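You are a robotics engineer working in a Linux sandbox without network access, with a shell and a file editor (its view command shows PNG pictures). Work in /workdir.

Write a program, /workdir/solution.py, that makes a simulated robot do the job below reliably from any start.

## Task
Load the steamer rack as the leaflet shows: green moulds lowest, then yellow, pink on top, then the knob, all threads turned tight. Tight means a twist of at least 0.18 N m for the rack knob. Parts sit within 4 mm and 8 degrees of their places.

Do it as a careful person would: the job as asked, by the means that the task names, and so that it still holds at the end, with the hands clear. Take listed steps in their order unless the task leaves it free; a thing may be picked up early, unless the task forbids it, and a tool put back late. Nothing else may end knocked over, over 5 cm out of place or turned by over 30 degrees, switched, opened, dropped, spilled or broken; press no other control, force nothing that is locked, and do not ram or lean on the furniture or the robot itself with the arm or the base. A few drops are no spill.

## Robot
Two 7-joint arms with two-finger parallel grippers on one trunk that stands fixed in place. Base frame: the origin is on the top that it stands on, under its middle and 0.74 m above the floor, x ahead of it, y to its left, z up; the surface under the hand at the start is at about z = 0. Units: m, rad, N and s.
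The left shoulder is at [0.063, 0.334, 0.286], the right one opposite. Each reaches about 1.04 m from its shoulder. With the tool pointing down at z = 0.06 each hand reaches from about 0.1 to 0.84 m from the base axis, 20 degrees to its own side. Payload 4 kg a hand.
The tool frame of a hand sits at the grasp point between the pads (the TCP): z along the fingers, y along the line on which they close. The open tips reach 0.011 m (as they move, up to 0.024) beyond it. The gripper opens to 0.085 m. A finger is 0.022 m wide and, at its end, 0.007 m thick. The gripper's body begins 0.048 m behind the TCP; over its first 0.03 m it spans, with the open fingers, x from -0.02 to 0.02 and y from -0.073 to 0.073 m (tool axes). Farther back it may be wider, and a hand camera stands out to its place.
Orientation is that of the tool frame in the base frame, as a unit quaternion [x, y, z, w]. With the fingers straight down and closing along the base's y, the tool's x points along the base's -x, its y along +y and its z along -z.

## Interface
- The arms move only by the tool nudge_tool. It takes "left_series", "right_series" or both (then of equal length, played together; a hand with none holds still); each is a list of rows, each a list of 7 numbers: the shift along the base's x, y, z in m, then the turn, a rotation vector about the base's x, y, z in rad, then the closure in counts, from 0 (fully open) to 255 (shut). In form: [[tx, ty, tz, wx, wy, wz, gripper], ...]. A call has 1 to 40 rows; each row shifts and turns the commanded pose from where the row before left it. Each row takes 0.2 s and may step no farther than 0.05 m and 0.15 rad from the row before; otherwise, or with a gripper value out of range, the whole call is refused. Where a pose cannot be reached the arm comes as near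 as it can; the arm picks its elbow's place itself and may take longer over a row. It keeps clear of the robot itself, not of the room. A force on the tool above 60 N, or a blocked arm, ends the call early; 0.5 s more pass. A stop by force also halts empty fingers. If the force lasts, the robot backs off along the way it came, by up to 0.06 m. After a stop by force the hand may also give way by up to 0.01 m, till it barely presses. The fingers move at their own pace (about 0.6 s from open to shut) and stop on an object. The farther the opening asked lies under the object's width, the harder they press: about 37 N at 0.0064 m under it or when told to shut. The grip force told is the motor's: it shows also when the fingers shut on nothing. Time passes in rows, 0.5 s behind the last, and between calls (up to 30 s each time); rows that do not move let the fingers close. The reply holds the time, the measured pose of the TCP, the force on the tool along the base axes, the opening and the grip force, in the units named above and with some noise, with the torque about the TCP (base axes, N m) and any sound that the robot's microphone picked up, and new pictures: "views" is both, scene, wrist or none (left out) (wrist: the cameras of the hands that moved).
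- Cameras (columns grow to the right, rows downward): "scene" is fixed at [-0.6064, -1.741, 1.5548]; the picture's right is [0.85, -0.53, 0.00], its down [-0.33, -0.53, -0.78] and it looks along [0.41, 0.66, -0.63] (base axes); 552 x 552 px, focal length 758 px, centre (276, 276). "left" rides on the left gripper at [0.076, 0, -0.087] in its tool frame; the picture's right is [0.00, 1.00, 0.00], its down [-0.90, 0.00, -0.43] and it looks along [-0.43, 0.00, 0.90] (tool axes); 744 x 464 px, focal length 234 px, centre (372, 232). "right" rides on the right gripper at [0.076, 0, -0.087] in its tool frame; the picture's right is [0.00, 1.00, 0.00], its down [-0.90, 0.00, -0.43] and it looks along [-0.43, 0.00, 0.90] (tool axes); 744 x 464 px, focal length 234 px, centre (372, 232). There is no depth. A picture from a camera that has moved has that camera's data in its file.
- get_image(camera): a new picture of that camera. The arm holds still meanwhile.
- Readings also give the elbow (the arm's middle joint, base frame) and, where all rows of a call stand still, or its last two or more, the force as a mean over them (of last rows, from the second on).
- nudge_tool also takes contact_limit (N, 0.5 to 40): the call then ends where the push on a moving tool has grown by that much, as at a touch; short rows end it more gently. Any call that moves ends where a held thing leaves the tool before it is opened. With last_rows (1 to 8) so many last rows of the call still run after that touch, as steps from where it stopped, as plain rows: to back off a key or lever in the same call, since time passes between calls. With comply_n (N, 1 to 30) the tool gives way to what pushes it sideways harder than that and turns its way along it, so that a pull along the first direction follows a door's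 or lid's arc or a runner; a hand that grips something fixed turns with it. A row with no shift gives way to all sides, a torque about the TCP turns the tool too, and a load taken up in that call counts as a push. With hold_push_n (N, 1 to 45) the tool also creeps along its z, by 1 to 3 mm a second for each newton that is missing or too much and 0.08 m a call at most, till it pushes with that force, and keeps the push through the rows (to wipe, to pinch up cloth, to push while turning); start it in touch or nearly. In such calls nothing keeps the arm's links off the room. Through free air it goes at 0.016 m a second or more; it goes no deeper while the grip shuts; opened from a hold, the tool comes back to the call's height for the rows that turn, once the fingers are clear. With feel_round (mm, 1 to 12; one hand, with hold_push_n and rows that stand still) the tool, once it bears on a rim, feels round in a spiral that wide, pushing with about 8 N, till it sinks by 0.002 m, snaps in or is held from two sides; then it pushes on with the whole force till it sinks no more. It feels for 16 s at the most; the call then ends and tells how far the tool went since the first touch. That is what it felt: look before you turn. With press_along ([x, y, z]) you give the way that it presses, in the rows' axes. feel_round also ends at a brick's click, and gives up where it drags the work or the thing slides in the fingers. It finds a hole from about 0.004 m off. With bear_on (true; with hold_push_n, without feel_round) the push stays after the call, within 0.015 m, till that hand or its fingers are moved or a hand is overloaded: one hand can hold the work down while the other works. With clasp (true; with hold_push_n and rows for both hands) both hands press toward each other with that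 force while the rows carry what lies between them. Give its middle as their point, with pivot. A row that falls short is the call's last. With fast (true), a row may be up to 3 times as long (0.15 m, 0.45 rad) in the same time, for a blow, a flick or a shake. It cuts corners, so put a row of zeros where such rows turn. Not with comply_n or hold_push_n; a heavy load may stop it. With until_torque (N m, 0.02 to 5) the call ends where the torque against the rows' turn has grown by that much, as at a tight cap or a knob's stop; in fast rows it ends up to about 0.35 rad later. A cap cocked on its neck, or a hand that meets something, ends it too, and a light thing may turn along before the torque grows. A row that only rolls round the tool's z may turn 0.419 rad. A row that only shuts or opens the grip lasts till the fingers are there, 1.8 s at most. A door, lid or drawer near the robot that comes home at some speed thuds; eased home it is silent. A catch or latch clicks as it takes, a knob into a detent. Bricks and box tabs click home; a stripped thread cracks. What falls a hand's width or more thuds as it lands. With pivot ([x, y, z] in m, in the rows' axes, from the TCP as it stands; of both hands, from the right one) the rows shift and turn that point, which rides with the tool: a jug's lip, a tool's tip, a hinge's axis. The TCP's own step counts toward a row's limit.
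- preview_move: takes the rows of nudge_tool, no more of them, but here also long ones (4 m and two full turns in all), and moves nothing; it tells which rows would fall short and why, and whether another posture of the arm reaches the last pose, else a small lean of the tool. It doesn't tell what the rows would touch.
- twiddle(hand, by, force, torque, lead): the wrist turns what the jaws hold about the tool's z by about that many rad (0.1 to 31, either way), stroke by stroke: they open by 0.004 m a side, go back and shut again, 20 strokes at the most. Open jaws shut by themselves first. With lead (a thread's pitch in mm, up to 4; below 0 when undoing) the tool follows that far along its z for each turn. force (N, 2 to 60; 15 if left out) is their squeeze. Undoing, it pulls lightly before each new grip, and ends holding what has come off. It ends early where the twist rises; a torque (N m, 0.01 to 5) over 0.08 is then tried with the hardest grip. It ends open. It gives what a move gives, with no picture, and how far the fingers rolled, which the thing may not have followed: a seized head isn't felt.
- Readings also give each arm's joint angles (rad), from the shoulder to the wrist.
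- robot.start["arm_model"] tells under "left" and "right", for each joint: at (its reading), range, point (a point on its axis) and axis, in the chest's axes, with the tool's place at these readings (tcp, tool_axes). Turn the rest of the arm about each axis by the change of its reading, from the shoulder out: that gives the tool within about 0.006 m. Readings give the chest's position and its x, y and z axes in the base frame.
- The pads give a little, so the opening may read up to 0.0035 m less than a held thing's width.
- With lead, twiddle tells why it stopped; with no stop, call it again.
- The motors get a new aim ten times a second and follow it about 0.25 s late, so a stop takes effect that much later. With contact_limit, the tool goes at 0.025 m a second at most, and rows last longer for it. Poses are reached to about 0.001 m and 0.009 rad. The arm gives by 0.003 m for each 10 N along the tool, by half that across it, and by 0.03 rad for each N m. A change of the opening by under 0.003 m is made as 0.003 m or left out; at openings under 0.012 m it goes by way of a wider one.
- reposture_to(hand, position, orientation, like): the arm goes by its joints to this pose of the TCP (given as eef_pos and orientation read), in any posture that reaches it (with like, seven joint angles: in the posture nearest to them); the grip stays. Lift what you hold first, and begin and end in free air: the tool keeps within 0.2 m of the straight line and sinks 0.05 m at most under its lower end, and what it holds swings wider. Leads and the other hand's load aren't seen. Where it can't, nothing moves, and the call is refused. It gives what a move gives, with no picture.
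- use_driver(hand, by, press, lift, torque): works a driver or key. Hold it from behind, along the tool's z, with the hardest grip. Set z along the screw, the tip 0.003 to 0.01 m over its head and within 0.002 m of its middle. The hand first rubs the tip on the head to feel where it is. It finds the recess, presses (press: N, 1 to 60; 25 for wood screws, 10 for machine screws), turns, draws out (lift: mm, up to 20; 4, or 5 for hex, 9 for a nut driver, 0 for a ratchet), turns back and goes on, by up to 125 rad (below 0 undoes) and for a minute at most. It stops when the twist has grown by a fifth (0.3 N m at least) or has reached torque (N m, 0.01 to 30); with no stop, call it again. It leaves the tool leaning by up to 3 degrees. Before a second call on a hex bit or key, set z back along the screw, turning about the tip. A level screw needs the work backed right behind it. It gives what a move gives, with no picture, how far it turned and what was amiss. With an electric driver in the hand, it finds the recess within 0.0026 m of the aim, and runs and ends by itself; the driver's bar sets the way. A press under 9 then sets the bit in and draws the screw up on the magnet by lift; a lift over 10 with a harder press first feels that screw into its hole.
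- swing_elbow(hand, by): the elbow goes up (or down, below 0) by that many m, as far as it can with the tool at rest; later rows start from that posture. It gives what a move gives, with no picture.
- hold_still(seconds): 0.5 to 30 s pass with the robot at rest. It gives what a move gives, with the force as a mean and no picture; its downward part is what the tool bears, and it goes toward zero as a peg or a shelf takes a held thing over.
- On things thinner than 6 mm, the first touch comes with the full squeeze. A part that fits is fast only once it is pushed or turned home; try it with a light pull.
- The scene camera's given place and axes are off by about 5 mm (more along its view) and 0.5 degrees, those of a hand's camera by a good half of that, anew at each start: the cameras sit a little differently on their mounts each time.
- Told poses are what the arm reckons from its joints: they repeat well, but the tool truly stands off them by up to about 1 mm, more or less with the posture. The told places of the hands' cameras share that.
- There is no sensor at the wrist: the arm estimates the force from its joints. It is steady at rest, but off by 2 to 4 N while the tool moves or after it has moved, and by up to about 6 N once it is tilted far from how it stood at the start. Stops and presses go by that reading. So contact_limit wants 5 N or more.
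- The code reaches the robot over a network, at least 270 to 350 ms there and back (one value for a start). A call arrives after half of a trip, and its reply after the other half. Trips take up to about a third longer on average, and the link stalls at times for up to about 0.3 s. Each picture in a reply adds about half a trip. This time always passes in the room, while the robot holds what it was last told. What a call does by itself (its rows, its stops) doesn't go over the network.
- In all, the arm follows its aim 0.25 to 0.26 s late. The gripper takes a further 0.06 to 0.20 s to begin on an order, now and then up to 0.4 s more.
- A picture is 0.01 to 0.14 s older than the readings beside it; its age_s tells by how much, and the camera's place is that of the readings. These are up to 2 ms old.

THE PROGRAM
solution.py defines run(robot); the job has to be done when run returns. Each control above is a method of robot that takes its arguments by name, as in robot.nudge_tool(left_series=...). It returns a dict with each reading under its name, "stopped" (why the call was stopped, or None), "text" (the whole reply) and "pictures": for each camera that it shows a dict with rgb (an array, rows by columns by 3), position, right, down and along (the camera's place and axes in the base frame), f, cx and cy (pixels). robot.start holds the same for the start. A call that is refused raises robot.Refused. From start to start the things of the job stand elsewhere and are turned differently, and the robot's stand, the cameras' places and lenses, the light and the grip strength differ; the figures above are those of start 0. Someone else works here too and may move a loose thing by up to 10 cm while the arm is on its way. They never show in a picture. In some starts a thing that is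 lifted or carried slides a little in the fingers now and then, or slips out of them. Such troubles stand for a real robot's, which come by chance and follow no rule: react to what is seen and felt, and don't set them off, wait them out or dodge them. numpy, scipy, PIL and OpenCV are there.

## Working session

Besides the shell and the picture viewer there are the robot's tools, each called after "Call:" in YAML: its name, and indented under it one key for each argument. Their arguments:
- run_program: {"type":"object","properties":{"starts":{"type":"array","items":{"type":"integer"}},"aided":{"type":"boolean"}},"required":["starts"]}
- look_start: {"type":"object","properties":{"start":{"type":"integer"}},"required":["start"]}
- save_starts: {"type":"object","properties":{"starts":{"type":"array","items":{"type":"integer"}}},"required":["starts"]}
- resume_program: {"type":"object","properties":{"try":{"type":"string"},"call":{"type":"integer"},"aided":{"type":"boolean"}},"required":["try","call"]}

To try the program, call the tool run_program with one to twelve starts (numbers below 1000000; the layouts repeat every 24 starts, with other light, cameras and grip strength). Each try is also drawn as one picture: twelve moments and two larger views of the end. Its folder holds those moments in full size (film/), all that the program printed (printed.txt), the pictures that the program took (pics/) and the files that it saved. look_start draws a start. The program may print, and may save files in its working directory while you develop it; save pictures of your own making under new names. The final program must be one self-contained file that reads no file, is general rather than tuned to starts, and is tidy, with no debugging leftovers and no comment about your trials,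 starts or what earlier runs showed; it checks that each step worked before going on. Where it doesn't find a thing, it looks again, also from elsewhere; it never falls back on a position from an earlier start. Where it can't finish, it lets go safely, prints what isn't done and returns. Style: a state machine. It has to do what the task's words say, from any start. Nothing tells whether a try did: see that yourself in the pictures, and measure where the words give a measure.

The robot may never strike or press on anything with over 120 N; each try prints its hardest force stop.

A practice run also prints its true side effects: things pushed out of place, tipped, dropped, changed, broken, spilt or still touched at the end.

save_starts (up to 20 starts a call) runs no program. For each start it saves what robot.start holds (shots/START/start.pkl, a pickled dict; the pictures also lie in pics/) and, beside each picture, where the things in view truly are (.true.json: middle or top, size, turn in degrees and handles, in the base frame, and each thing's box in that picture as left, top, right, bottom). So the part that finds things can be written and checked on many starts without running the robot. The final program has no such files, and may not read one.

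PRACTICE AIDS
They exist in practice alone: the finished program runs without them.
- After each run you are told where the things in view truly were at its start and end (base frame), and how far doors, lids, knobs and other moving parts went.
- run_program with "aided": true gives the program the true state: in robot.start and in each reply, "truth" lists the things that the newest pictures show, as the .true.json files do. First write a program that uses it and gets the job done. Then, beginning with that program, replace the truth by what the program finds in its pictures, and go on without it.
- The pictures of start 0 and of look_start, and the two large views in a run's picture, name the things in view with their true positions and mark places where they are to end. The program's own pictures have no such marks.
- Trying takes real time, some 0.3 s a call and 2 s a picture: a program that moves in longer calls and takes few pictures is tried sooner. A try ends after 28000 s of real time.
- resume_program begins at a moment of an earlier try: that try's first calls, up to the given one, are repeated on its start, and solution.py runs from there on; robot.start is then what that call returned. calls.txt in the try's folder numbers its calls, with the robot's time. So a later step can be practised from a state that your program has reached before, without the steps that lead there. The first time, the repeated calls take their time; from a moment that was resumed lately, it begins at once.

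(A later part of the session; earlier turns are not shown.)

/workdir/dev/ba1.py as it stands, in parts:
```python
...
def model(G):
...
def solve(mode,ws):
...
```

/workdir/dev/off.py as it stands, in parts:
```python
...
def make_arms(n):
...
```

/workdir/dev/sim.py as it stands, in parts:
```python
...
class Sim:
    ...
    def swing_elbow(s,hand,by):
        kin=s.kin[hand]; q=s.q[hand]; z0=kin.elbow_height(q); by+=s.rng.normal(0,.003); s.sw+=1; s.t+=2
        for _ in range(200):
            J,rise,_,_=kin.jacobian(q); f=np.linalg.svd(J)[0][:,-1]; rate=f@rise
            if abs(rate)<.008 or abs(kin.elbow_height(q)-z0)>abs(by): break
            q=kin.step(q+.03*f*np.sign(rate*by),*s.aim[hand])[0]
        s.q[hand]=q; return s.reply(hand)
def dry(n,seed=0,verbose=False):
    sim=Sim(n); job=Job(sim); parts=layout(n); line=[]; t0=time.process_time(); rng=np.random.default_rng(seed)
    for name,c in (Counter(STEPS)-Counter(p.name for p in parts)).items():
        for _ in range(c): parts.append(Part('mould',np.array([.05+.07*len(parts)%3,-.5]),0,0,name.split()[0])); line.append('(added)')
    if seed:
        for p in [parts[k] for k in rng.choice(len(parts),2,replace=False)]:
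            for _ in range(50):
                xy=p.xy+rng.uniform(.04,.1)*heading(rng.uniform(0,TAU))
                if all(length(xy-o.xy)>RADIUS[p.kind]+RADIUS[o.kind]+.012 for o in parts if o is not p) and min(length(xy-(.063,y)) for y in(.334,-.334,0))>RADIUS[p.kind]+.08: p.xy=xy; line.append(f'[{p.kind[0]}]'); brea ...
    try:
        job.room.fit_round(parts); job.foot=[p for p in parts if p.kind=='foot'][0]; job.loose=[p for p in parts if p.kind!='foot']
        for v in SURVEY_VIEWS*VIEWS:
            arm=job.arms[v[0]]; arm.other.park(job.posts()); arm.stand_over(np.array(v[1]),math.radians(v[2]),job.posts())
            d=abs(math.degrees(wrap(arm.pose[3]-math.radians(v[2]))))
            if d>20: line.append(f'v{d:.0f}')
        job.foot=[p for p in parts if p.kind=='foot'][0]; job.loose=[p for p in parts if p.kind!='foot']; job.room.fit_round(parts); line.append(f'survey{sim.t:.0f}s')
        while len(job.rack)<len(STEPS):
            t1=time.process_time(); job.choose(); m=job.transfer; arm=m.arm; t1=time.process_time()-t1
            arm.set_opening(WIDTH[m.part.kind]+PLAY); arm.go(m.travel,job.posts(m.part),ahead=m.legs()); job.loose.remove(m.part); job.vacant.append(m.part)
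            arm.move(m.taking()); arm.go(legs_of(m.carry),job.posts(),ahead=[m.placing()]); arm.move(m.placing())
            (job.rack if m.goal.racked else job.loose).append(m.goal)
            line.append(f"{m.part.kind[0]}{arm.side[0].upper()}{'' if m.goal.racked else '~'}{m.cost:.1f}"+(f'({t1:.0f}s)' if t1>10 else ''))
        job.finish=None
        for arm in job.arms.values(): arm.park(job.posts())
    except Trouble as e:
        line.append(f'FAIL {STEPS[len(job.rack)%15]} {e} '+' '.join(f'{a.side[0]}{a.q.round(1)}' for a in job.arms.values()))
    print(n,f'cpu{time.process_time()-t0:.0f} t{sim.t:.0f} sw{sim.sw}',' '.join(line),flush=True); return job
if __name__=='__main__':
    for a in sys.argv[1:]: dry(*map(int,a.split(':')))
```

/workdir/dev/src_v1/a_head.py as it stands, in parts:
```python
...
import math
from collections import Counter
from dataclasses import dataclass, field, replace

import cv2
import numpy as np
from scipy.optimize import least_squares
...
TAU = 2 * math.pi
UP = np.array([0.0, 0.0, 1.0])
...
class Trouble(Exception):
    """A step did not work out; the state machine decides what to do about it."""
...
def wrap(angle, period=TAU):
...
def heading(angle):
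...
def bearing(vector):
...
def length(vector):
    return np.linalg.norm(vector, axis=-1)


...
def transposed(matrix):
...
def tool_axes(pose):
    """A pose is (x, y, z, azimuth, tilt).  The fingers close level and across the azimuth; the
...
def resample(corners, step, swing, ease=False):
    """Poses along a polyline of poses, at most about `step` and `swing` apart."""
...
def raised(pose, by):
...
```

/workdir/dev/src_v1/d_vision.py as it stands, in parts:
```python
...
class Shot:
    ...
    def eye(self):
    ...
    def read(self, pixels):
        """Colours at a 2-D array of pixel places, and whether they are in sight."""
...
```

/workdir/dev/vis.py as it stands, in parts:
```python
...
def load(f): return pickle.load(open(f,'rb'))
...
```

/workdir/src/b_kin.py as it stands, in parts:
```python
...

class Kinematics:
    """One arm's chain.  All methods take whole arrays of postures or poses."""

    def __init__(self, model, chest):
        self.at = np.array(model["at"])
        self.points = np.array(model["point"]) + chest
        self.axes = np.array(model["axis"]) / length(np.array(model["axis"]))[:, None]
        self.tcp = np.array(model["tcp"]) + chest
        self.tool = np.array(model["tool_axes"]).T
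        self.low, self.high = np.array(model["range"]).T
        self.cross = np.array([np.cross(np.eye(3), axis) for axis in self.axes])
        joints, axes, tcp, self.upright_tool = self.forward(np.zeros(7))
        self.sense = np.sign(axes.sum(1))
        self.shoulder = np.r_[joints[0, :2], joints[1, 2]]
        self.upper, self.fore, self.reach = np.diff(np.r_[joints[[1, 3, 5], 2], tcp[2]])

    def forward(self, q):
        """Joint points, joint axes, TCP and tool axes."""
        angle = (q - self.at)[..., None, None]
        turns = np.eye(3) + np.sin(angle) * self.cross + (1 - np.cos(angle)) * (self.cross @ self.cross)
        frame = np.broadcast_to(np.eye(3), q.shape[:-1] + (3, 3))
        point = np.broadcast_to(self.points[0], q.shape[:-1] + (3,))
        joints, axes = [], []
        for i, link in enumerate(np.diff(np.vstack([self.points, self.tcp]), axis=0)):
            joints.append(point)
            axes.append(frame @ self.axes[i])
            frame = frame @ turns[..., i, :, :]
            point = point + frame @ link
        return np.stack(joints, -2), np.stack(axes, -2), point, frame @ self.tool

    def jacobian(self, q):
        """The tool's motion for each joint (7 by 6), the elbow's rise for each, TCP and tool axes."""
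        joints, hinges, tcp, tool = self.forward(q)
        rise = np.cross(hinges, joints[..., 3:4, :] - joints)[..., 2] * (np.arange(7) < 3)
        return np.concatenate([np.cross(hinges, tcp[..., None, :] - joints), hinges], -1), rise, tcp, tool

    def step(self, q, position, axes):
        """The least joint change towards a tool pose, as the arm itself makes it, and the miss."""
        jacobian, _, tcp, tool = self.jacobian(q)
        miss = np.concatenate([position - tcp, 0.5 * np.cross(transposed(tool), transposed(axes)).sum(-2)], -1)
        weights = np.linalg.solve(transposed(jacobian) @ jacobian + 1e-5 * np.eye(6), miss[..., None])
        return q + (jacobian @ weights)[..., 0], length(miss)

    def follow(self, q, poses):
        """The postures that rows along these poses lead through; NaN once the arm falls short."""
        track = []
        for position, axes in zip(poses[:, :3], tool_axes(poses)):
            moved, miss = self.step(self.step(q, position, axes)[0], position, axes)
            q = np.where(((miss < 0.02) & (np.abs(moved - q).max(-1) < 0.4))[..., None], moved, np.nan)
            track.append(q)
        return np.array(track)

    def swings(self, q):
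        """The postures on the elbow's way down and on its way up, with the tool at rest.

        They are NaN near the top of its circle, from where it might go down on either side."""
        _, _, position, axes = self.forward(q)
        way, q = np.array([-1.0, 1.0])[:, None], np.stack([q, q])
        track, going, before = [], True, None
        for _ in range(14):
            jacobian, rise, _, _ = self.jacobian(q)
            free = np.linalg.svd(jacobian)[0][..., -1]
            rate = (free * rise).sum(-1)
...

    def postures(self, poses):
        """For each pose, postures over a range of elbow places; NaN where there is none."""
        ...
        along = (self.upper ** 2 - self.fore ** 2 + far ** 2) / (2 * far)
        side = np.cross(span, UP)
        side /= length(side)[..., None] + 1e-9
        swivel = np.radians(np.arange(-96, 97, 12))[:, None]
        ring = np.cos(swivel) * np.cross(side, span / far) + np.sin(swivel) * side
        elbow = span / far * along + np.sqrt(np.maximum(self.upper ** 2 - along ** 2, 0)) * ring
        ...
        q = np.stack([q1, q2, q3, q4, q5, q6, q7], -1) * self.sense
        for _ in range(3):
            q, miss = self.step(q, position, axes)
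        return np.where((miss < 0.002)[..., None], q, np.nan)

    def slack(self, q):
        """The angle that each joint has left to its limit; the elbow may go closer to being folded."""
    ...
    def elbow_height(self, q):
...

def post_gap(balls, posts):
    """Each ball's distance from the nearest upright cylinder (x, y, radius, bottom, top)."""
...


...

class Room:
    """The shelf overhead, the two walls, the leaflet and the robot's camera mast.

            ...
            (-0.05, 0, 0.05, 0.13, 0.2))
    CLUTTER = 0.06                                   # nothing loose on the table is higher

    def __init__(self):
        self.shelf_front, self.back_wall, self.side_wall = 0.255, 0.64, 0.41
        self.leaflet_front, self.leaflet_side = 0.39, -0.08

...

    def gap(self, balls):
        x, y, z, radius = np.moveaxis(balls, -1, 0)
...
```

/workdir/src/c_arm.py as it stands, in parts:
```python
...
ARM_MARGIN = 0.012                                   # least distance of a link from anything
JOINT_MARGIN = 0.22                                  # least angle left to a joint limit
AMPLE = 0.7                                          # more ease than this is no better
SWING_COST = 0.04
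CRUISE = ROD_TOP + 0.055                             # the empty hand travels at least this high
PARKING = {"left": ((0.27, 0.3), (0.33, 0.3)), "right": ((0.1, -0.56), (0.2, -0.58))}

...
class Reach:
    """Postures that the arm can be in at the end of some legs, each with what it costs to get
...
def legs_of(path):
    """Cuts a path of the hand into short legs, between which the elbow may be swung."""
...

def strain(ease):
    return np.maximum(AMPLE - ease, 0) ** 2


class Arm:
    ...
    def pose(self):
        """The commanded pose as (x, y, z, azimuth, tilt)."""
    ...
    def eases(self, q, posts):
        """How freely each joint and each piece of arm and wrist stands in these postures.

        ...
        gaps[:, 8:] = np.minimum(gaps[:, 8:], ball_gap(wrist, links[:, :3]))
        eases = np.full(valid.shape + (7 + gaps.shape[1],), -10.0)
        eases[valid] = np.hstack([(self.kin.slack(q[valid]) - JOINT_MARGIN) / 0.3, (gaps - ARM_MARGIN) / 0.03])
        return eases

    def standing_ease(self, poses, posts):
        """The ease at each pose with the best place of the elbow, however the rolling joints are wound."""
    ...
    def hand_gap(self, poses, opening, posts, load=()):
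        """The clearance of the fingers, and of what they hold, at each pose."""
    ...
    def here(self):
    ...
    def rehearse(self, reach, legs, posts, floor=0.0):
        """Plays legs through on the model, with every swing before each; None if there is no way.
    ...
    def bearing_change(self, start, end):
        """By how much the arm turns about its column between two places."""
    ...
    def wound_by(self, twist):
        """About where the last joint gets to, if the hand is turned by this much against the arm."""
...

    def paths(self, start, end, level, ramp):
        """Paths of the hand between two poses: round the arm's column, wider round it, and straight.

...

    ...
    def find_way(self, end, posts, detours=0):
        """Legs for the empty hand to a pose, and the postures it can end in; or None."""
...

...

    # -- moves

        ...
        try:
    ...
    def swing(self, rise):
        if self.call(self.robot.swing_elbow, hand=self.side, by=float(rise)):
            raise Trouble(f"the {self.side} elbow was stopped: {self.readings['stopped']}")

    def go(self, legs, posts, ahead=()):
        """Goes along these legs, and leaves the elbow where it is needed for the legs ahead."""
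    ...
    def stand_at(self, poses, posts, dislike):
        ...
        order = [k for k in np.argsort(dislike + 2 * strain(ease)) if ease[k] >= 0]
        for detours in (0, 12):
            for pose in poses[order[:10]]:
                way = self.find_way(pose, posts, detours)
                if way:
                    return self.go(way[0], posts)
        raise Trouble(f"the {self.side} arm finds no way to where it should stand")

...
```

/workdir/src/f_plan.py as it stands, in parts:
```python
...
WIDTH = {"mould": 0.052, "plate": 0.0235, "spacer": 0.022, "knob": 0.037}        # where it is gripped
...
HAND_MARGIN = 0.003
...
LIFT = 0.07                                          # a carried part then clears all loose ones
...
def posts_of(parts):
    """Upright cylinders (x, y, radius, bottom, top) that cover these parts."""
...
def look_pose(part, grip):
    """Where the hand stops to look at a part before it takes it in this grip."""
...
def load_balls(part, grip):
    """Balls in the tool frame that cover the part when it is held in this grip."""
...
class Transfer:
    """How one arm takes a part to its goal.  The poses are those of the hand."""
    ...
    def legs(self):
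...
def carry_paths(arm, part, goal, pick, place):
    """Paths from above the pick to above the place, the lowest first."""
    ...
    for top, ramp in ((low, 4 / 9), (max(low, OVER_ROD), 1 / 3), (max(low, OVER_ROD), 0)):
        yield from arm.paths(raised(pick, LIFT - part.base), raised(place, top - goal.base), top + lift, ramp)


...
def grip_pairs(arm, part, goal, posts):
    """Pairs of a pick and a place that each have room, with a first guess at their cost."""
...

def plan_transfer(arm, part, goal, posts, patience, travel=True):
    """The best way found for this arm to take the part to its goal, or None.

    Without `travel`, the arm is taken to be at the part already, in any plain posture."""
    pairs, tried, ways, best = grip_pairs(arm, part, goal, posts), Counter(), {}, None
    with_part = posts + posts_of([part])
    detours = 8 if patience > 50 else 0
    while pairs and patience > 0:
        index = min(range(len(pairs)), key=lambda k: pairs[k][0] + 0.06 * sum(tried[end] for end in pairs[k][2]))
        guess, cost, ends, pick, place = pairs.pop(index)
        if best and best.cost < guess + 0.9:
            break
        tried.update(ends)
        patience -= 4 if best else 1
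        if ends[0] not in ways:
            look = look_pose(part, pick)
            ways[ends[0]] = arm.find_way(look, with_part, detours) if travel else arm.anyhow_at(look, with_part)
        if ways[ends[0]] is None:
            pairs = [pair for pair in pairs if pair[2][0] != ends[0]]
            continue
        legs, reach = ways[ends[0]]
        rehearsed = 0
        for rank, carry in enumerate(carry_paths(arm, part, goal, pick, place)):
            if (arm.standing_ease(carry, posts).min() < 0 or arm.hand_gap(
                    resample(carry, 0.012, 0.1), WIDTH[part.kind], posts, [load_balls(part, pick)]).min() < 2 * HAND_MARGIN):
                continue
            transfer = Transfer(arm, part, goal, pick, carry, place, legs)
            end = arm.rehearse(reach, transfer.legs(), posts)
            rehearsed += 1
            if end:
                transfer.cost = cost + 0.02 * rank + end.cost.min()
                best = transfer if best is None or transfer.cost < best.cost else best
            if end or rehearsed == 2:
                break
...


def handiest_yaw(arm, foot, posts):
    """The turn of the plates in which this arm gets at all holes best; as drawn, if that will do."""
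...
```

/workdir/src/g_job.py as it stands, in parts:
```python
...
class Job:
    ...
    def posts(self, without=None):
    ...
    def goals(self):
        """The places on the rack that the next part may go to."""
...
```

```bash
cd /workdir; python3 - <<'E'
s=open('src/a_head.py').read()
s=s.replace('''    return np.linalg.norm(vector, axis=-1)
''','''    return np.sqrt(np.einsum("...i,...i", vector, vector))


def cross(a, b):
    return a[..., [1, 2, 0]] * b[..., [2, 0, 1]] - a[..., [2, 0, 1]] * b[..., [1, 2, 0]]
''')
s=s.replace('''from collections import Counter
from dataclasses import dataclass, field, replace
''','''from collections import Counter
from copy import copy
from dataclasses import dataclass, field, replace
from itertools import islice, tee
''')
open('src/a_head.py','w').write(s)
s=open('src/b_kin.py').read()
a=s.index('class Kinematics'); b=s.index('    def postures')
s=s[:a]+'''class Kinematics:
    """One arm's chain.  All methods take whole arrays of postures or poses."""

    def __init__(self, model, chest):
        self.at = np.array(model["at"])
        self.low, self.high = np.array(model["range"]).T
        points, axes = np.array(model["point"]) + chest, np.array(model["axis"])
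        axes /= length(axes)[:, None]
        self.hinges = np.stack([np.c_[points, np.ones(7)], np.c_[axes, np.zeros(7)]], -1)
        self.twists = np.zeros((7, 4, 4))
        self.twists[:, :3, :3] = cross(np.eye(3), axes[:, None])
        self.twists[:, :3, 3] = cross(points, axes)
        self.tool = np.r_[np.c_[np.array(model["tool_axes"]).T, model["tcp"] + chest], [(0, 0, 0, 1)]]
        joints, axes, tcp, self.upright_tool = self.forward(np.zeros(7))
        self.sense = np.sign(axes.sum(1))
        self.shoulder = np.r_[joints[0, :2], joints[1, 2]]
        self.upper, self.fore, self.reach = np.diff(np.r_[joints[[1, 3, 5], 2], tcp[2]])

    def forward(self, q):
        """Joint points, joint axes, TCP and tool axes."""
        angle = (q - self.at)[..., None, None]
        frames = np.eye(4) + np.sin(angle) * self.twists + (1 - np.cos(angle)) * (self.twists @ self.twists)
        for i in range(1, 7):
            frames[..., i, :, :] = frames[..., i - 1, :, :] @ frames[..., i, :, :]
        hinges, tool = frames @ self.hinges, frames[..., 6, :3, :] @ self.tool
        return hinges[..., :3, 0], hinges[..., :3, 1], tool[..., 3], tool[..., :3]

    def jacobian(self, q):
        """The tool's motion for each joint (7 by 6), the elbow's rise for each, TCP and tool axes."""
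        joints, hinges, tcp, tool = self.forward(q)
        rise = cross(hinges, joints[..., 3:4, :] - joints)[..., 2] * (np.arange(7) < 3)
        return np.concatenate([cross(hinges, tcp[..., None, :] - joints), hinges], -1), rise, tcp, tool

    def step(self, q, position, axes):
        """The least joint change towards a tool pose, as the arm itself makes it; the miss before it;
        and the joint change that lifts the elbow most with the tool at rest."""
        jacobian, rise, tcp, tool = self.jacobian(q)
        miss = np.concatenate([position - tcp, 0.5 * cross(transposed(tool), transposed(axes)).sum(-2)], -1)
        wanted = np.concatenate([miss[..., None], transposed(jacobian) @ rise[..., None]], -1)
        change = jacobian @ np.linalg.solve(transposed(jacobian) @ jacobian + 1e-6 * np.eye(6), wanted)
        return q + change[..., 0], length(miss), rise - change[..., 1]

    def follow(self, q, poses):
        """The postures that rows along these poses lead through; NaN once the arm falls short."""
        track = []
        for position, axes in zip(poses[:, :3], tool_axes(poses)):
            moved = self.step(self.step(q, position, axes)[0], position, axes)[0]
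            q = np.where(np.abs(moved - q).max(-1, keepdims=True) < 0.5, moved, np.nan)
            track.append(q)
        return np.array(track)

    def swings(self, q):
        """The postures on the elbow's way down and on its way up, with the tool at rest.

        They are NaN near the top of its circle: it stops short of it, and might leave it either way."""
        _, _, position, axes = self.forward(q)
        way, least_rate = np.array([[-1.0], [1.0]]), np.array([[0.012], [0.028]])
        q, track, going, before = np.stack([q, q]), [], True, 0
        for _ in range(14):
            q, _, lift = self.step(q, position, axes)
            rate = length(lift)
            free = lift * (way / (rate + 1e-9))[..., None]
            going = going & (rate > least_rate) & ((free * before).sum(-1) >= 0)
            track.append(np.where(going[..., None], q, np.nan))
            q, before = q + 0.17 * free, free
        return np.array(track)

    def agility(self, q):
        """How far a posture is from those in which the hand cannot move in some direction."""
        jacobian = self.jacobian(q)[0]
        return np.sqrt(np.abs(np.linalg.eigvalsh(transposed(jacobian) @ jacobian)[..., 0]))

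'''+s[b:]
s=s.replace("side = np.cross(span, UP)","side = cross(span, UP)").replace("np.cross(side, span / far)","cross(side, span / far)")
s=s.replace('''        for _ in range(3):
            q, miss = self.step(q, position, axes)
        return np.where((miss < 0.002)[..., None], q, np.nan)
''','''        q, miss, _ = self.step(q, position, axes)
        return np.where((miss < 0.05)[..., None], q, np.nan)
''')
a=s.index('def post_gap'); b=s.index('class Room')
s=s[:a]+'''FAR = 0.06                                           # gaps wider than this need not be exact


def post_gap(balls, posts):
    """Each ball's distance from the nearest upright cylinder (x, y, radius, bottom, top)."""
    x, y, z, size = np.moveaxis(balls, -1, 0)
    gap = np.full(x.shape, FAR)
    for *middle, radius, bottom, top in posts:
        over = np.maximum(z - top, bottom - z)
        near = over - size < FAR
        if near.any():
            out, over = np.sqrt((x[near] - middle[0]) ** 2 + (y[near] - middle[1]) ** 2) - radius, over[near]
            apart = np.where((out > 0) & (over > 0), np.sqrt(out ** 2 + over ** 2), np.maximum(out, over))
            gap[near] = np.minimum(gap[near], apart - size[near])
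    return gap


def ball_gap(balls, others):
    """Each ball's distance from the nearest of the others."""
    squares = ((balls[..., :3] ** 2).sum(-1)[..., None] + (others[..., None, :, :3] ** 2).sum(-1)
               - 2 * balls[..., :3] @ transposed(others[..., :3]))
    return (np.sqrt(np.abs(squares)) - others[..., None, :, 3]).min(-1) - balls[..., 3]


'''+s[b:]
a=s.index('    def __init__(self):\n        self.shelf_front'); b=s.index('    def gap(self, balls)')
s=s[:a]+'''    TRAY_PLACES = np.array([(-0.047, -0.083), (-0.047, 0), (0.094, 0.083)])     # of the plates; x and y each sorted

    def __init__(self):
        self.shelf_front, self.back_wall, self.side_wall = 0.255, 0.64, 0.41
        self.leaflet_front, self.leaflet_side = 0.39, -0.08

    def fit_round(self, parts):
        """Widens the room by what is seen: the plates' tray stands in its corner, beside the leaflet."""
        plates = np.sort([part.xy for part in parts if part.kind == "plate"], axis=0)
        if len(plates):
            x, y = (plates - self.TRAY_PLACES[-len(plates):]).min(0)
            self.shelf_front = max(self.shelf_front, x)
            self.back_wall = max(self.back_wall, x + 0.37)
            self.side_wall = max(self.side_wall, y + 0.31)
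            self.leaflet_front = max(self.leaflet_front, x + 0.133)
            self.leaflet_side = min(self.leaflet_side, (plates - self.TRAY_PLACES[:len(plates)])[:, 1].max() - 0.37)

'''+s[b:]
s=s.replace("CLUTTER = 0.06                                   # nothing loose on the table is higher\n\n    TRAY","CLUTTER = 0.06                                   # nothing loose on the table is higher\n    TRAY")
open('src/b_kin.py','w').write(s)
E
cat > /tmp/d7.py <<'E'
exec(open('/workdir/dev/off.py').read())
arms,R,room=make_arms(20); 
for side in arms:
    kin=arms[side].kin; print(kin.forward(arms[side].q)[2],arms[side].position,kin.shoulder,kin.upper,kin.fore,kin.reach,kin.sense)
    poses=np.array([(0.3,0.1,0.1,0.3,0.4),(0.2,-.2,0.3,1.3,0.0),(0.9,0,0.1,0,0),(0.72,0.0,0.1,0,0)])
    q=kin.postures(poses); print(np.isfinite(q).all(-1).sum(1), np.nanmax(kin.step(q,poses[:,None,:3],tool_axes(poses)[:,None])[1],1))
log=pickle.load(open('runs/017_start20/moves.pkl','rb')); err=[]
for kind,q0,a,q1 in log:
    if kind=='glide':
        t=kin.follow(q0,a); err.append((np.abs(t[-1]-q1).max(),kin.agility(t).min()))
print(np.array(sorted(err))[-8:].T, np.sort(np.array(err)[:,1])[:20])
E
python3 /tmp/d7.py
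```

```text
[0.524 0.143 0.224] [0.524 0.143 0.224] [0.06  0.33  0.286] 0.4207615186534341 0.3144305520750018 0.30950003759844535 [-1.  1.  1.  1.  1.  1.  1.]
[17 17  0 17] [0.001 0.001   nan 1.548]
[ 0.477 -0.328  0.244] [ 0.477 -0.328  0.245] [ 0.06  -0.33   0.286] 0.4208205298642479 0.31433729016636247 0.309500022963614 [ 1.  1. -1.  1. -1.  1. -1.]
[17 17  0 17] [0.001 0.003   nan 1.204]
[[0.075 0.08  0.08  0.084 0.151 0.155 0.158 1.034]
 [0.138 0.187 0.187 0.146 0.121 0.148 0.026 0.051]] [0.026 0.045 0.051 0.051 0.06  0.062 0.066 0.07  0.074 0.085 0.088 0.095 0.098 0.099 0.102 0.105 0.107 0.107 0.109 0.112]/tmp/d7.py:6: RuntimeWarning: All-NaN slice encountered
  q=kin.postures(poses); print(np.isfinite(q).all(-1).sum(1), np.nanmax(kin.step(q,poses[:,None,:3],tool_axes(poses)[:,None])[1],1))
```

```bash
cd /workdir; python3 - <<'E'
s=open('src/b_kin.py').read()
s=s.replace('''        q, miss, _ = self.step(q, position, axes)
        return np.where((miss < 0.05)[..., None], q, np.nan)
''','''        moved = self.step(q, position, axes)[0]
        return np.where(np.abs(moved - q).max(-1, keepdims=True) < 0.3, moved, np.nan)
''')
open('src/b_kin.py','w').write(s)
s=open('src/c_arm.py').read()
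s=s.replace('''JOINT_MARGIN = 0.22                                  # least angle left to a joint limit
''','''JOINT_MARGIN = 0.22                                  # least angle left to a joint limit
JOINT_COMFORT = np.array([0.4, 0.3, 1.4, 0.15, 1.4, 0.3, 0.4])     # the further angle that makes an ease of 1
LEAST_AGILITY = 0.055
''')
s=s.replace('''        eases = np.full(valid.shape + (7 + gaps.shape[1],), -10.0)
        eases[valid] = np.hstack([(self.kin.slack(q[valid]) - JOINT_MARGIN) / 0.3, (gaps - ARM_MARGIN) / 0.03])
''','''        eases = np.full(valid.shape + (8 + gaps.shape[1],), -10.0)
        eases[valid] = np.c_[(self.kin.slack(q[valid]) - JOINT_MARGIN) / JOINT_COMFORT,
                             (self.kin.agility(q[valid]) - LEAST_AGILITY) / 0.06, (gaps - ARM_MARGIN) / 0.03]
''')
a=s.index('    def paths(self'); b=s.index('    # -- moves')
s=s[:a]+'''    def path(self, start, end, level, ramp, course):
        """A path of the hand between two poses: straight, round the arm's column, wide or close round it.

        Over the share `ramp` of the way at each end the hand goes to and from the level."""
        share = np.linspace(0, 1, 10)
        path = start + share[:, None] * (end - start)
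        if course != "straight":
            column = self.kin.shoulder[:2]
            radius = np.interp(share, (0, 1), length(path[[0, -1], :2] - column))
            if course == "wide":
                radius += 0.09 * np.sin(math.pi * share)
            if course == "close":                    # here the shoulder can be untangled
                radius = np.interp(share, (0, 1 / 3, 2 / 3, 1), (radius[0], 0.19, 0.19, radius[-1]))
                path[:, 4] *= np.maximum(np.abs(6 * share - 3) - 1, 0) / 2
            angle = bearing(start[:2] - column) + share * self.bearing_change(start, end)
            path[:, :2] = column + radius[:, None] * heading(angle)
        path[:, 2] = np.interp(share, (0, ramp, 1 - ramp, 1), (start[2], level, level, end[2])) if ramp else level
        return np.vstack([start, path, end])

    def travel_paths(self, end, detours):
        """Groups of much alike paths for the empty hand to a pose; the likeliest first."""
        start = self.pose
        swing = self.bearing_change(start, end)
        twist = wrap(end[3] - start[3] - swing)
        twists = sorted((twist, twist - math.copysign(TAU, twist)), key=lambda by: abs(self.wound_by(by)))
        ends = [np.r_[end[:3], start[3] + swing + by, end[4]] for by in twists if abs(self.wound_by(by)) < 4]
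        level = max(CRUISE, (start[2] + end[2]) / 2)
        for end in ends:
            paths = [self.path(start, end, level, ramp, course) for ramp in (1 / 3, 0) for course in COURSES]
            if abs(end[3] - start[3] - swing) > 1:
                paths = [variant for path in paths for variant in (upright_midway(path), path)]
            yield paths
        for end in ends:
            yield [self.path(start, end, height, ramp, "close") for ramp in (1 / 3, 0) for height in (CRUISE + 0.05, CRUISE)]
        for _ in range(detours):
            end = ends[self.random.integers(len(ends))]
            path = self.path(start, end, level, self.random.choice((0, 1 / 3)), self.random.choice(("round", "close")))
            hump = np.r_[0, np.sin(np.linspace(0, math.pi, len(path) - 2)), 0]
            yield [path + hump[:, None] * self.random.normal(0, (0.07, 0.07, 0.03, 0.7, 0.3)) for _ in range(3)]

    def ways(self, end, posts, detours=0):
        """Legs that take the empty hand to a pose, each with the postures that it can end in."""
        least_gap = min(ARM_MARGIN, self.hand_gap(self.pose, self.opening, posts) - 0.002)
        least_ease = min(0, self.eases(self.q, posts).min())
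        lowest = min(self.pose[2], end[2]) - 0.002
        for paths in self.travel_paths(end, detours):
            likely = (path for path in paths if path[:, 2].min() >= lowest
                      and self.hand_gap(resample(path, 0.015, 0.1), self.opening, posts).min() >= least_gap
                      and self.standing_ease(path[2:-2], posts).min() >= least_ease)
            for path in islice(likely, 3):
                reach = self.rehearse(self.here(), legs_of(path), posts)
                if reach:
                    yield legs_of(path), reach
                    break

    def anyhow_at(self, pose, posts):
        """All postures at a pose, for an arm that might be anywhere beforehand; or None."""
        q = self.kin.postures(pose[None])[0]
        q = wrap(np.vstack([q, q * (1, -1, 1, 1, 1, 1, 1) + (math.pi, 0, math.pi, 0, 0, 0, 0)]))
        if self.q[5] * self.kin.sense[5] < 0:        # the wrist is bent the other way
            q = wrap(q * (1, 1, 1, 1, 1, -1, 1) + (0, 0, 0, 0, math.pi, 0, math.pi))
        q = q[self.eases(q, posts).min(-1) >= 0]
        return Reach(q, np.zeros(len(q)), np.zeros((len(q), 0))) if len(q) else None

'''+s[b:]
s=s.replace('''def strain(ease):''','''def upright_midway(path):
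    """The same path with the hand held upright in its middle, where it then rolls more easily."""
    return np.c_[path[:, :4], path[:, 4] * np.clip(np.abs(np.linspace(-2.5, 2.5, len(path))) - 1, 0, 1)]


def strain(ease):''')
s=s.replace('''PARKING = {''','''COURSES = ("round", "wide", "straight")
PARKING = {''')
s=s.replace('''                way = self.find_way(pose, posts, detours)
                if way:
                    return self.go(way[0], posts)
''','''                for legs, _ in self.ways(pose, posts, detours):
                    return self.go(legs, posts)
''').replace("for detours in (0, 12):","for detours in (0, 4):")
open('src/c_arm.py','w').write(s)
s=open('src/f_plan.py').read()
s=s.replace('''        yield from arm.paths(raised(pick, LIFT - part.base), raised(place, top - goal.base), top + lift, ramp)
''','''        for course in COURSES:
            yield arm.path(raised(pick, LIFT - part.base), raised(place, top - goal.base), top + lift, ramp, course)
''')
a=s.index('def plan_transfer'); b=s.index('def handiest_yaw')
s=s[:a]+'''def plan_transfer(arm, part, goal, posts, patience, travel=True):
    """The best way found for this arm to take the part to its goal, or None.

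    Without `travel`, the arm is taken to be at the part already, in whatever posture suits."""
    pairs, tried, ways, best = grip_pairs(arm, part, goal, posts), Counter(), {}, None
    while pairs and patience > 0:
        index = min(range(len(pairs)), key=lambda k: pairs[k][0] + 0.06 * sum(tried[end] for end in pairs[k][2]))
        guess, cost, ends, pick, place = pairs.pop(index)
        if best and best.cost < guess + 0.9:
            break
        tried.update(ends)
        patience -= 4 if best else 1
        look, load = look_pose(part, pick), [load_balls(part, pick)]
        anyhow = arm.anyhow_at(look, posts)
        likely = (carry for carry in carry_paths(arm, part, goal, pick, place) if anyhow
                  and arm.hand_gap(resample(carry, 0.012, 0.1), WIDTH[part.kind], posts, load).min() >= 2 * HAND_MARGIN
                  and arm.standing_ease(carry, posts).min() >= 0)
        transfers = (Transfer(arm, part, goal, pick, carry, place) for carry in islice(likely, 2))
        transfer = next((each for each in transfers if arm.rehearse(anyhow, each.legs(), posts)), None)
        if transfer and not travel:
            return transfer
        if transfer:
            ways.setdefault(ends[0], tee(arm.ways(look, posts + posts_of([part]), 3 * (patience > 50)), 1)[0])
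            for transfer.travel, reach in copy(ways[ends[0]]):
                end = arm.rehearse(reach, transfer.legs(), posts)
                if end:
                    transfer.cost = cost + end.cost.min()
                    best = transfer if best is None or transfer.cost < best.cost else best
                    break
    return best


'''+s[b:]
open('src/f_plan.py','w').write(s)
s=open('dev/sim.py').read()
s=s.replace("z0=kin.elbow_height(q); by+=s.rng.normal(0,.003)","z0=kin.elbow_height(q); by+=s.rng.normal(0,.003)-.003*np.sign(by)")
s=s.replace("if abs(rate)<.008 or","if abs(rate)<.027*(by>0) or")
s=s.replace("""            (job.rack if m.goal.racked""","""            if len(line)>30: raise Trouble('loop')
            (job.rack if m.goal.racked""")
open('dev/sim.py','w').write(s)
s=open('src/c_arm.py').read()
s=s.replace("by=float(rise)):","by=float(rise + math.copysign(0.003, rise))):")
open('src/c_arm.py','w').write(s)
E
cat > dev/par.sh <<'E'
#!/bin/bash
# par.sh out args... : dry runs on two cores
export OMP_NUM_THREADS=1; out=$1; shift; printf '%s\n' "$@" | xargs -P2 -n1 timeout 900 python3 /workdir/dev/sim.py > $out 2>&1; sort -n $out
E
chmod +x dev/par.sh; timeout 570 dev/par.sh /tmp/a.txt 7 4 0 1 3 2 6 17
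```

```text
(no output)
```

```bash
cat /tmp/a.txt; pgrep -af sim.py
```

```text
7 cpu23 t400 sw26 survey0s pL0.9 mR0.5 mR0.2 mR0.5 sL1.5 pL0.8 mR0.6 mR0.2 mR0.3 sL1.3 pL1.0 mR0.4 mR0.3 mR0.3 kL1.0
0 cpu9 t20 sw1 survey0s pL1.3 FAIL green mould the left arm finds no way to where it should stand l[ 0.4  0.9 -0.9  1.3 -0.   1.3  1.7] r[-1.6 -0.1 -0.2  2.2 -0.   1.  -1.9]
1 cpu8 t23 sw1 survey0s pL1.0 FAIL green mould the left arm finds no way to where it should stand l[ 0.8  0.9 -0.6  1.  -0.2  1.5  1.9] r[ 0.5 -0.8  1.1  2.3  0.7  1.4  1.9]
4 cpu48 t427 sw26 survey0s pR1.0 mR0.4 mR0.6 mR0.5 sL1.0 pR2.0 mR1.0 mR0.7 mR0.7 sL1.5 pR1.2 mR2.0 mR1.0 mR0.4 kL~0.7 kL0.9
3 cpu17 t173 sw11 survey0s pL0.6 mR0.8 mR0.3 mL1.2 sL1.0 pL0.6 FAIL yellow mould the left arm finds no way to where it should stand l[ 1.   1.  -1.1  1.3 -1.7 -1.6  1.1] r[ 0.6 -0.9  1.   2.3  0.7  1.5  0.8]
2 cpu64 t378 sw35 survey0s pL1.8 mR0.4 mR0.6 mR0.7 sL~2.3 sL1.8 pL2.6 mR0.8 mR0.3 mR0.3 sL~2.1 sL1.7 pL3.0 mR0.4 mR0.4 FAIL pink mould no way was found to bring a pink mould to the rack l[ 1.8  0.4  2.2  2.3  2.8 -1.1 -0.7] r[-2.6  0.8 -2.   2.2  0.7  1.4  1.8]
17 cpu25 t29 sw3 survey0s FAIL plate no way was found to bring a plate to the rack l[ 1.2  1.1  2.4  2.3 -0.7  1.7 -1.4] r[ 0.6 -1.   1.   2.3  0.8  1.5  1.7]
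3707 timeout 900 python3 /workdir/dev/sim.py 6
```

```bash
pkill -f sim.py; cd /workdir; cat > dev/why.py <<'E'
exec(open('/workdir/dev/sim.py').read().replace("__name__=='__main__'","False"))
NAMES=[f'q{i}' for i in range(1,8)]+['agil','u1','u2','u3','elbow','f1','f2','f3','wrist','w1','w2','w3','w4','w5']
def why_legs(arm,reach,legs,posts):
    last=reach
    for k in range(1,len(legs)+1):
        r=arm.rehearse(reach,legs[:k],posts)
        if r is None:
            sw=arm.kin.swings(last.q); ok=np.logical_and.accumulate(arm.eases(sw,posts).min(-1)>=0); q=np.vstack([last.q,sw[ok]])
            e=arm.eases(arm.kin.follow(q,legs[k-1]),posts).min(0); b=np.argsort(-e.min(-1))[:2]
            return f'leg {k}/{len(legs)} {legs[k-1][0].round(2)}->{legs[k-1][-1].round(2)} n{len(q)} '+' '.join(f'{NAMES[e[i].argmin()]} {e[i].min():.1f} q{q[i].round(1)}' for i in b)
        last=r
    return f'OK {last.cost.min():.1f}'
def why_way(arm,end,posts):
    print('from',arm.pose,'to',end,'q',arm.q.round(2),'ease',arm.eases(arm.q,posts).min().round(2),NAMES[arm.eases(arm.q,posts).argmin()],'gap',arm.hand_gap(arm.pose,arm.opening,posts))
    for g,paths in enumerate(arm.travel_paths(end,0)):
        for path in paths:
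            gap=arm.hand_gap(resample(path,.015,.1),arm.opening,posts); st=arm.standing_ease(path[2:-2],posts)
            print(g,f'gap {gap.min():.3f}@{gap.argmin()}/{len(gap)} stand {st.min():.1f}@{st.argmin()}',why_legs(arm,arm.here(),legs_of(path),posts) if st.min()>=0 and gap.min()>0.005 else '')
E
cat > /tmp/d8.py <<'E'
exec(open('/workdir/dev/why.py').read())
job=dry(0); arm=job.arms['left']; start=arm.pose; place=np.array(PARKING['left'][1])
why_way(arm,np.array((*place, CRUISE, start[3] + arm.bearing_change(start, place), 0)),job.posts())
E
OMP_NUM_THREADS=1 python3 /tmp/d8.py
```

```text
0 cpu9 t20 sw1 survey0s pL1.3 FAIL green mould the left arm finds no way to where it should stand l[ 0.4  0.9 -0.9  1.3 -0.   1.3  1.7] r[-1.6 -0.1 -0.2  2.2 -0.   1.  -1.9]
from [ 0.255 -0.14   0.213  0.349  0.663] to [0.33  0.3   0.217 1.416 0.   ] q [ 0.39  0.89 -0.89  1.33 -0.01  1.26  1.71] ease 1.13 u1 gap 0.03230259108893063
0 gap 0.032@1/34 stand 1.0@2 leg 2/3 [0.35 0.   0.22 0.68 0.46]->[0.37 0.14 0.22 0.98 0.27] n3 elbow -3.7 q[-0.   1.5 -2.1  1.6  1.1  1.8  0.7] elbow -3.7 q[-0.   1.5 -2.1  1.6  1.1  1.8  0.7]
0 gap 0.032@0/40 stand 0.8@4 leg 2/4 [ 0.37 -0.08  0.22  0.61  0.5 ]->[0.44 0.04 0.22 0.87 0.34] n225 elbow -0.0 q[ 0.1  0.9 -1.1  1.3  0.3  1.3  1.5] elbow -0.0 q[ 0.1  0.9 -1.1  1.3  0.3  1.3  1.5]
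0 gap 0.029@1/31 stand 1.2@1 leg 2/3 [ 0.28 -0.    0.22  0.68  0.46]->[0.31 0.16 0.22 1.09 0.2 ] n16 elbow -3.4 q[ 0.1  1.5 -2.2  1.8  1.1  1.8  0.4] elbow -3.4 q[ 0.1  1.5 -2.2  1.8  1.1  1.8  0.4]
0 gap 0.032@0/34 stand 1.0@2 leg 2/3 [0.35 0.   0.22 0.67 0.46]->[0.37 0.14 0.22 0.97 0.27] n3 elbow -3.6 q[-0.   1.5 -2.1  1.6  1.1  1.8  0.7] elbow -3.6 q[-0.   1.5 -2.1  1.6  1.1  1.8  0.7]
0 gap 0.032@0/40 stand 0.8@4 leg 2/4 [ 0.37 -0.08  0.22  0.61  0.5 ]->[0.44 0.03 0.22 0.87 0.34] n225 elbow 0.0 q[ 0.1  0.9 -1.1  1.3  0.3  1.3  1.5] elbow 0.0 q[ 0.1  0.9 -1.1  1.3  0.3  1.3  1.5]
0 gap 0.032@0/32 stand 1.2@7 leg 2/3 [ 0.28 -0.01  0.22  0.67  0.46]->[0.31 0.16 0.22 1.08 0.21] n17 elbow -3.3 q[ 0.1  1.5 -2.2  1.8  1.1  1.8  0.4] elbow -3.3 q[ 0.1  1.5 -2.2  1.8  1.1  1.8  0.4]
1 gap 0.030@1/38 stand 1.2@0 leg 2/4 [ 0.25 -0.    0.23  0.49  0.36]->[0.22 0.13 0.26 0.63 0.11] n91 q6 0.0 q[ 0.1  1.4 -2.2  1.8  1.   1.8  0.5] q6 -0.0 q[ 0.1  1.4 -2.2  1.8  1.1  1.8  0.5]
1 gap 0.028@1/37 stand 0.4@3 leg 3/4 [0.22 0.12 0.22 0.63 0.11]->[0.22 0.23 0.22 0.98 0.  ] n3 elbow -3.2 q[-0.   1.3 -2.2  2.2  0.9  1.8  0.2] elbow -3.2 q[-0.   1.3 -2.2  2.2  0.9  1.8  0.2]
1 gap 0.032@0/44 stand 1.1@7 leg 2/4 [ 0.26 -0.02  0.27  0.46  0.4 ]->[0.21 0.14 0.27 0.64 0.09] n88 elbow -0.4 q[ 0.2  1.3 -2.1  1.6  1.   1.8  0.6] elbow -0.4 q[ 0.2  1.3 -2.1  1.6  1.   1.8  0.6]
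1 gap 0.031@2/37 stand 0.4@3 leg 3/4 [0.22 0.12 0.22 0.62 0.12]->[0.22 0.23 0.22 0.97 0.  ] n3 elbow -3.2 q[-0.   1.3 -2.2  2.1  0.9  1.8  0.2] elbow -3.2 q[-0.   1.3 -2.2  2.1  0.9  1.8  0.2]
```

```bash
cd /workdir; cat >> /tmp/d8.py <<'E'
sw=arm.kin.swings(arm.q[None])[:,1,0]; e=arm.eases(sw,job.posts())
for q,x in zip(sw,e): print(q.round(2),arm.kin.forward(q)[0][3],NAMES[x.argmin()],x.min().round(2))
print(vars(job.room))
E
OMP_NUM_THREADS=1 python3 /tmp/d8.py | tail -15
```

```text
[ 0.39  0.89 -0.89  1.33 -0.01  1.26  1.71] [0.362 0.215 0.555] u1 1.13
[ 0.43  0.85 -0.78  1.33 -0.1   1.26  1.78] [0.347 0.206 0.567] elbow 1.02
[ 0.48  0.81 -0.67  1.33 -0.19  1.27  1.85] [0.332 0.196 0.578] elbow 0.67
[ 0.53  0.78 -0.55  1.34 -0.27  1.29  1.92] [0.317 0.186 0.586] elbow 0.38
[ 0.59  0.76 -0.43  1.34 -0.35  1.31  1.98] [0.302 0.175 0.593] elbow 0.15
[nan nan nan nan nan nan nan] [nan nan nan] q1 -10.0
[nan nan nan nan nan nan nan] [nan nan nan] q1 -10.0
[nan nan nan nan nan nan nan] [nan nan nan] q1 -10.0
[nan nan nan nan nan nan nan] [nan nan nan] q1 -10.0
[nan nan nan nan nan nan nan] [nan nan nan] q1 -10.0
[nan nan nan nan nan nan nan] [nan nan nan] q1 -10.0
[nan nan nan nan nan nan nan] [nan nan nan] q1 -10.0
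[nan nan nan nan nan nan nan] [nan nan nan] q1 -10.0
[nan nan nan nan nan nan nan] [nan nan nan] q1 -10.0
{'shelf_front': np.float64(0.305), 'back_wall': np.float64(0.675), 'side_wall': np.float64(0.444), 'leaflet_front': np.float64(0.438), 'leaflet_side': np.float64(-0.23399999999999999)}
```

```bash
cd /workdir; cat >> dev/why.py <<'E'
def why_plan(job,arm,part,goal,n=6):
    posts=job.posts(part); pairs=sorted(grip_pairs(arm,part,goal,posts),key=lambda p:p[0]); print(arm.side,part.name,part.xy,'->',goal.xy,len(pairs),'pairs; q',arm.q.round(1))
    for guess,cost,ends,pick,place in pairs[:n]:
        look=look_pose(part,pick); any_=arm.anyhow_at(look,posts); load=[load_balls(part,pick)]; out=[]; k=0
        for carry in carry_paths(arm,part,goal,pick,place):
            gap=arm.hand_gap(resample(carry,.012,.1),WIDTH[part.kind],posts,load).min(); st=arm.standing_ease(carry,posts).min()
            if gap<2*HAND_MARGIN or st<0 or not any_: out.append(f'({gap:.3f},{st:.1f})'); continue
            out.append('\n      '+why_legs(arm,any_,Transfer(arm,part,goal,pick,carry,place).legs(),posts)); k+=1
            if k==2: break
        print(f'  {guess:.2f} az {np.degrees(pick[3]):.0f}->{np.degrees(place[3]):.0f} tilt {np.degrees(pick[4]):.0f} any {any_ and len(any_.q)}',' '.join(out), '| ways',[f'{len(r.q)}' for l,r in arm.ways(look,job.posts())])
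E
cat > /tmp/d9.py <<'E'
exec(open('/workdir/dev/why.py').read())
job=dry(17); print(vars(job.room)); g=job.goals()[0]; print(g.yaw)
for p in job.loose:
    if p.name=='plate': why_plan(job,job.arms['left'],p,g,4)
E
OMP_NUM_THREADS=1 python3 /tmp/d9.py | cut -c1-260
```

```text
17 cpu26 t29 sw3 survey0s FAIL plate no way was found to bring a plate to the rack l[ 1.2  1.1  2.4  2.3 -0.7  1.7 -1.4] r[ 0.6 -1.   1.   2.3  0.8  1.5  1.7]
{'shelf_front': 0.255, 'back_wall': 0.64, 'side_wall': np.float64(0.594), 'leaflet_front': 0.39, 'leaflet_side': np.float64(-0.08399999999999996)}
0.0
left plate [0.208 0.367] -> [0.256 0.   ] 32 pairs; q [ 1.2  1.1  2.4  2.3 -0.7  1.7 -1.4]
  0.30 az 0->-120 tilt 38 any 12 
      leg 4/5 [ 0.31  0.14  0.22 -1.41  0.66]->[ 0.25 -0.01  0.22 -2.09  0.66] n9 f1 -1.3 q[ 1.3  0.6  0.5  1.7  0.1  1.5 -2.5] f1 -1.6 q[-1.9 -0.6 -2.6  1.7  0.1  1.5 -2.5] 
      leg 5/6 [ 0.36  0.08  0.22 -1.52  0.66]->[ 0.25 -0.01  0.22 -2.09  0.66] n14 f1 -1.1 q[ 1.2  0.7  0.4  1.4  0.2  1.6 -2.5] f1 -1.1 q[ 1.2  0.7  0.4  1.4  0.2  1.6 -2.4] | ways ['7', '7']
  0.30 az 15->-105 tilt 38 any 13 
      leg 4/5 [ 0.31  0.14  0.22 -1.16  0.66]->[ 0.25 -0.01  0.22 -1.83  0.66] n6 elbow -0.7 q[ 1.1  0.6  0.5  1.6  0.   1.6 -2.6] elbow -1.3 q[ 1.2  0.6  0.6  1.6 -0.   1.6 -2.6] 
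      leg 5/6 [ 0.36  0.08  0.22 -1.26  0.66]->[ 0.25 -0.01  0.22 -1.83  0.66] n53 elbow -0.5 q[ 1.1  0.7  0.4  1.3  0.1  1.7 -2.6] elbow -0.7 q[-2.1 -0.7 -2.8  1.3  0.1  1.7 -2.6] | ways ['5', '5']
  0.31 az -15->-135 tilt 38 any 14 
      leg 4/5 [ 0.31  0.14  0.22 -1.67  0.66]->[ 0.25 -0.01  0.22 -2.36  0.66] n24 f2 -1.2 q[ 1.3  0.5  0.4  1.8  0.3  1.4 -2.5] f2 -1.2 q[ 1.3  0.5  0.4  1.8  0.3  1.4 -2.5] 
      leg 5/6 [ 0.36  0.08  0.22 -1.78  0.66]->[ 0.25 -0.01  0.22 -2.36  0.66] n11 f2 -1.4 q[ 1.3  0.6  0.5  1.5  0.2  1.5 -2.3] f2 -1.4 q[ 1.3  0.6  0.5  1.5  0.2  1.5 -2.3] | ways ['9', '9']
  0.31 az 30->-90 tilt 38 any 9 
      leg 4/5 [ 0.32  0.14  0.22 -0.9   0.66]->[ 0.26 -0.01  0.22 -1.57  0.66] n31 elbow -0.2 q[-2.2 -0.6 -2.7  1.5 -0.   1.6 -2.8] elbow -0.2 q[-2.2 -0.6 -2.7  1.5 -0.   1.6 -2.7] 
      leg 5/6 [ 0.36  0.07  0.22 -1.03  0.66]->[ 0.26 -0.01  0.22 -1.57  0.66] n20 elbow -0.4 q[-2.2 -0.8 -2.8  1.2 -0.   1.8 -2.7] elbow -0.4 q[-2.2 -0.8 -2.8  1.2 -0.   1.8 -2.7] | ways ['5', '5']
left plate [0.208 0.203] -> [0.256 0.   ] 44 pairs; q [ 1.2  1.1  2.4  2.3 -0.7  1.7 -1.4]
  0.27 az -45->-45 tilt 38 any 10 
      leg 3/4 [ 0.25  0.12  0.21 -0.79  0.66]->[ 0.26 -0.01  0.22 -0.79  0.66] n47 q6 -0.1 q[ 0.3  0.7 -0.9  1.7  0.3  1.6  2.6] q6 -0.1 q[ 0.3  0.8 -0.9  1.7  0.3  1.6  2.6] (0.005,-0.1) 
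      leg 3/4 [ 0.23  0.12  0.21 -0.79  0.66]->[ 0.26 -0.01  0.22 -0.79  0.66] n47 q6 -0.1 q[ 0.3  0.8 -0.9  1.7  0.3  1.6  2.6] q6 -0.1 q[ 0.3  0.8 -1.   1.7  0.3  1.6  2.6] | ways []
  0.28 az -60->-60 tilt 38 any 8 (0.021,-0.0) (0.005,-0.1) (0.022,-0.0) (0.021,-0.0) (0.021,-0.1) (0.022,-0.0) (0.021,-0.0) (0.021,-0.1) (0.022,-0.0) | ways []
  0.29 az -30->-30 tilt 38 any 12 
      OK 0.3 (0.006,0.1) 
      OK 0.3 | ways []
  0.29 az -75->-75 tilt 38 any 8 
      OK 1.5 (0.004,0.0) 
      OK 1.6 | ways []
left plate [0.349 0.285] -> [0.256 0.   ] 60 pairs; q [ 1.2  1.1  2.4  2.3 -0.7  1.7 -1.4]
  0.31 az -30->-30 tilt 38 any 17 
      OK 1.0 (0.022,-0.6) 
      OK 0.5 | ways ['7', '2']
  0.31 az -15->-15 tilt 38 any 17 
      OK 0.4 (0.022,-1.3) 
      OK 0.2 | ways ['7']
  0.32 az -15->-135 tilt 38 any 17 
      leg 4/5 [ 0.32  0.09  0.22 -1.61  0.66]->[ 0.25 -0.01  0.22 -2.36  0.66] n16 f2 -1.4 q[ 1.3  0.6  0.5  1.6  0.2  1.5 -2.4] f2 -1.4 q[-1.9 -0.6 -2.7  1.5  0.2  1.5 -2.4] 
      leg 4/5 [ 0.38  0.03  0.22 -1.64  0.66]->[ 0.25 -0.01  0.22 -2.36  0.66] n32 f2 -0.7 q[ 1.1  0.8  0.2  1.3  0.3  1.7 -2.5] f2 -0.7 q[ 1.1  0.8  0.2  1.3  0.3  1.7 -2.5] | ways ['7']
  0.32 az -45->-45 tilt 38 any 17 
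      leg 4/5 [ 0.33  0.1   0.22 -0.79  0.66]->[ 0.26 -0.01  0.22 -0.79  0.66] n33 q6 -0.3 q[-2.1 -0.8 -2.4  1.4 -0.2  1.8 -2.7] q6 -0.3 q[-2.1 -0.8 -2.4  1.4 -0.2  1.8 -2.7] (0.022,-0.4) 
      leg 3/4 [ 0.31  0.16  0.22 -0.79  0.66]->[ 0.26 -0.01  0.22 -0.79  0.66] n134 q6 -0.1 q[ 0.2  0.8 -0.9  1.5  0.4  1.7  2.8] q6 -0.1 q[ 0.2  0.8 -0.9  1.5  0.4  1.7  2.8] | ways ['9', '2']
```

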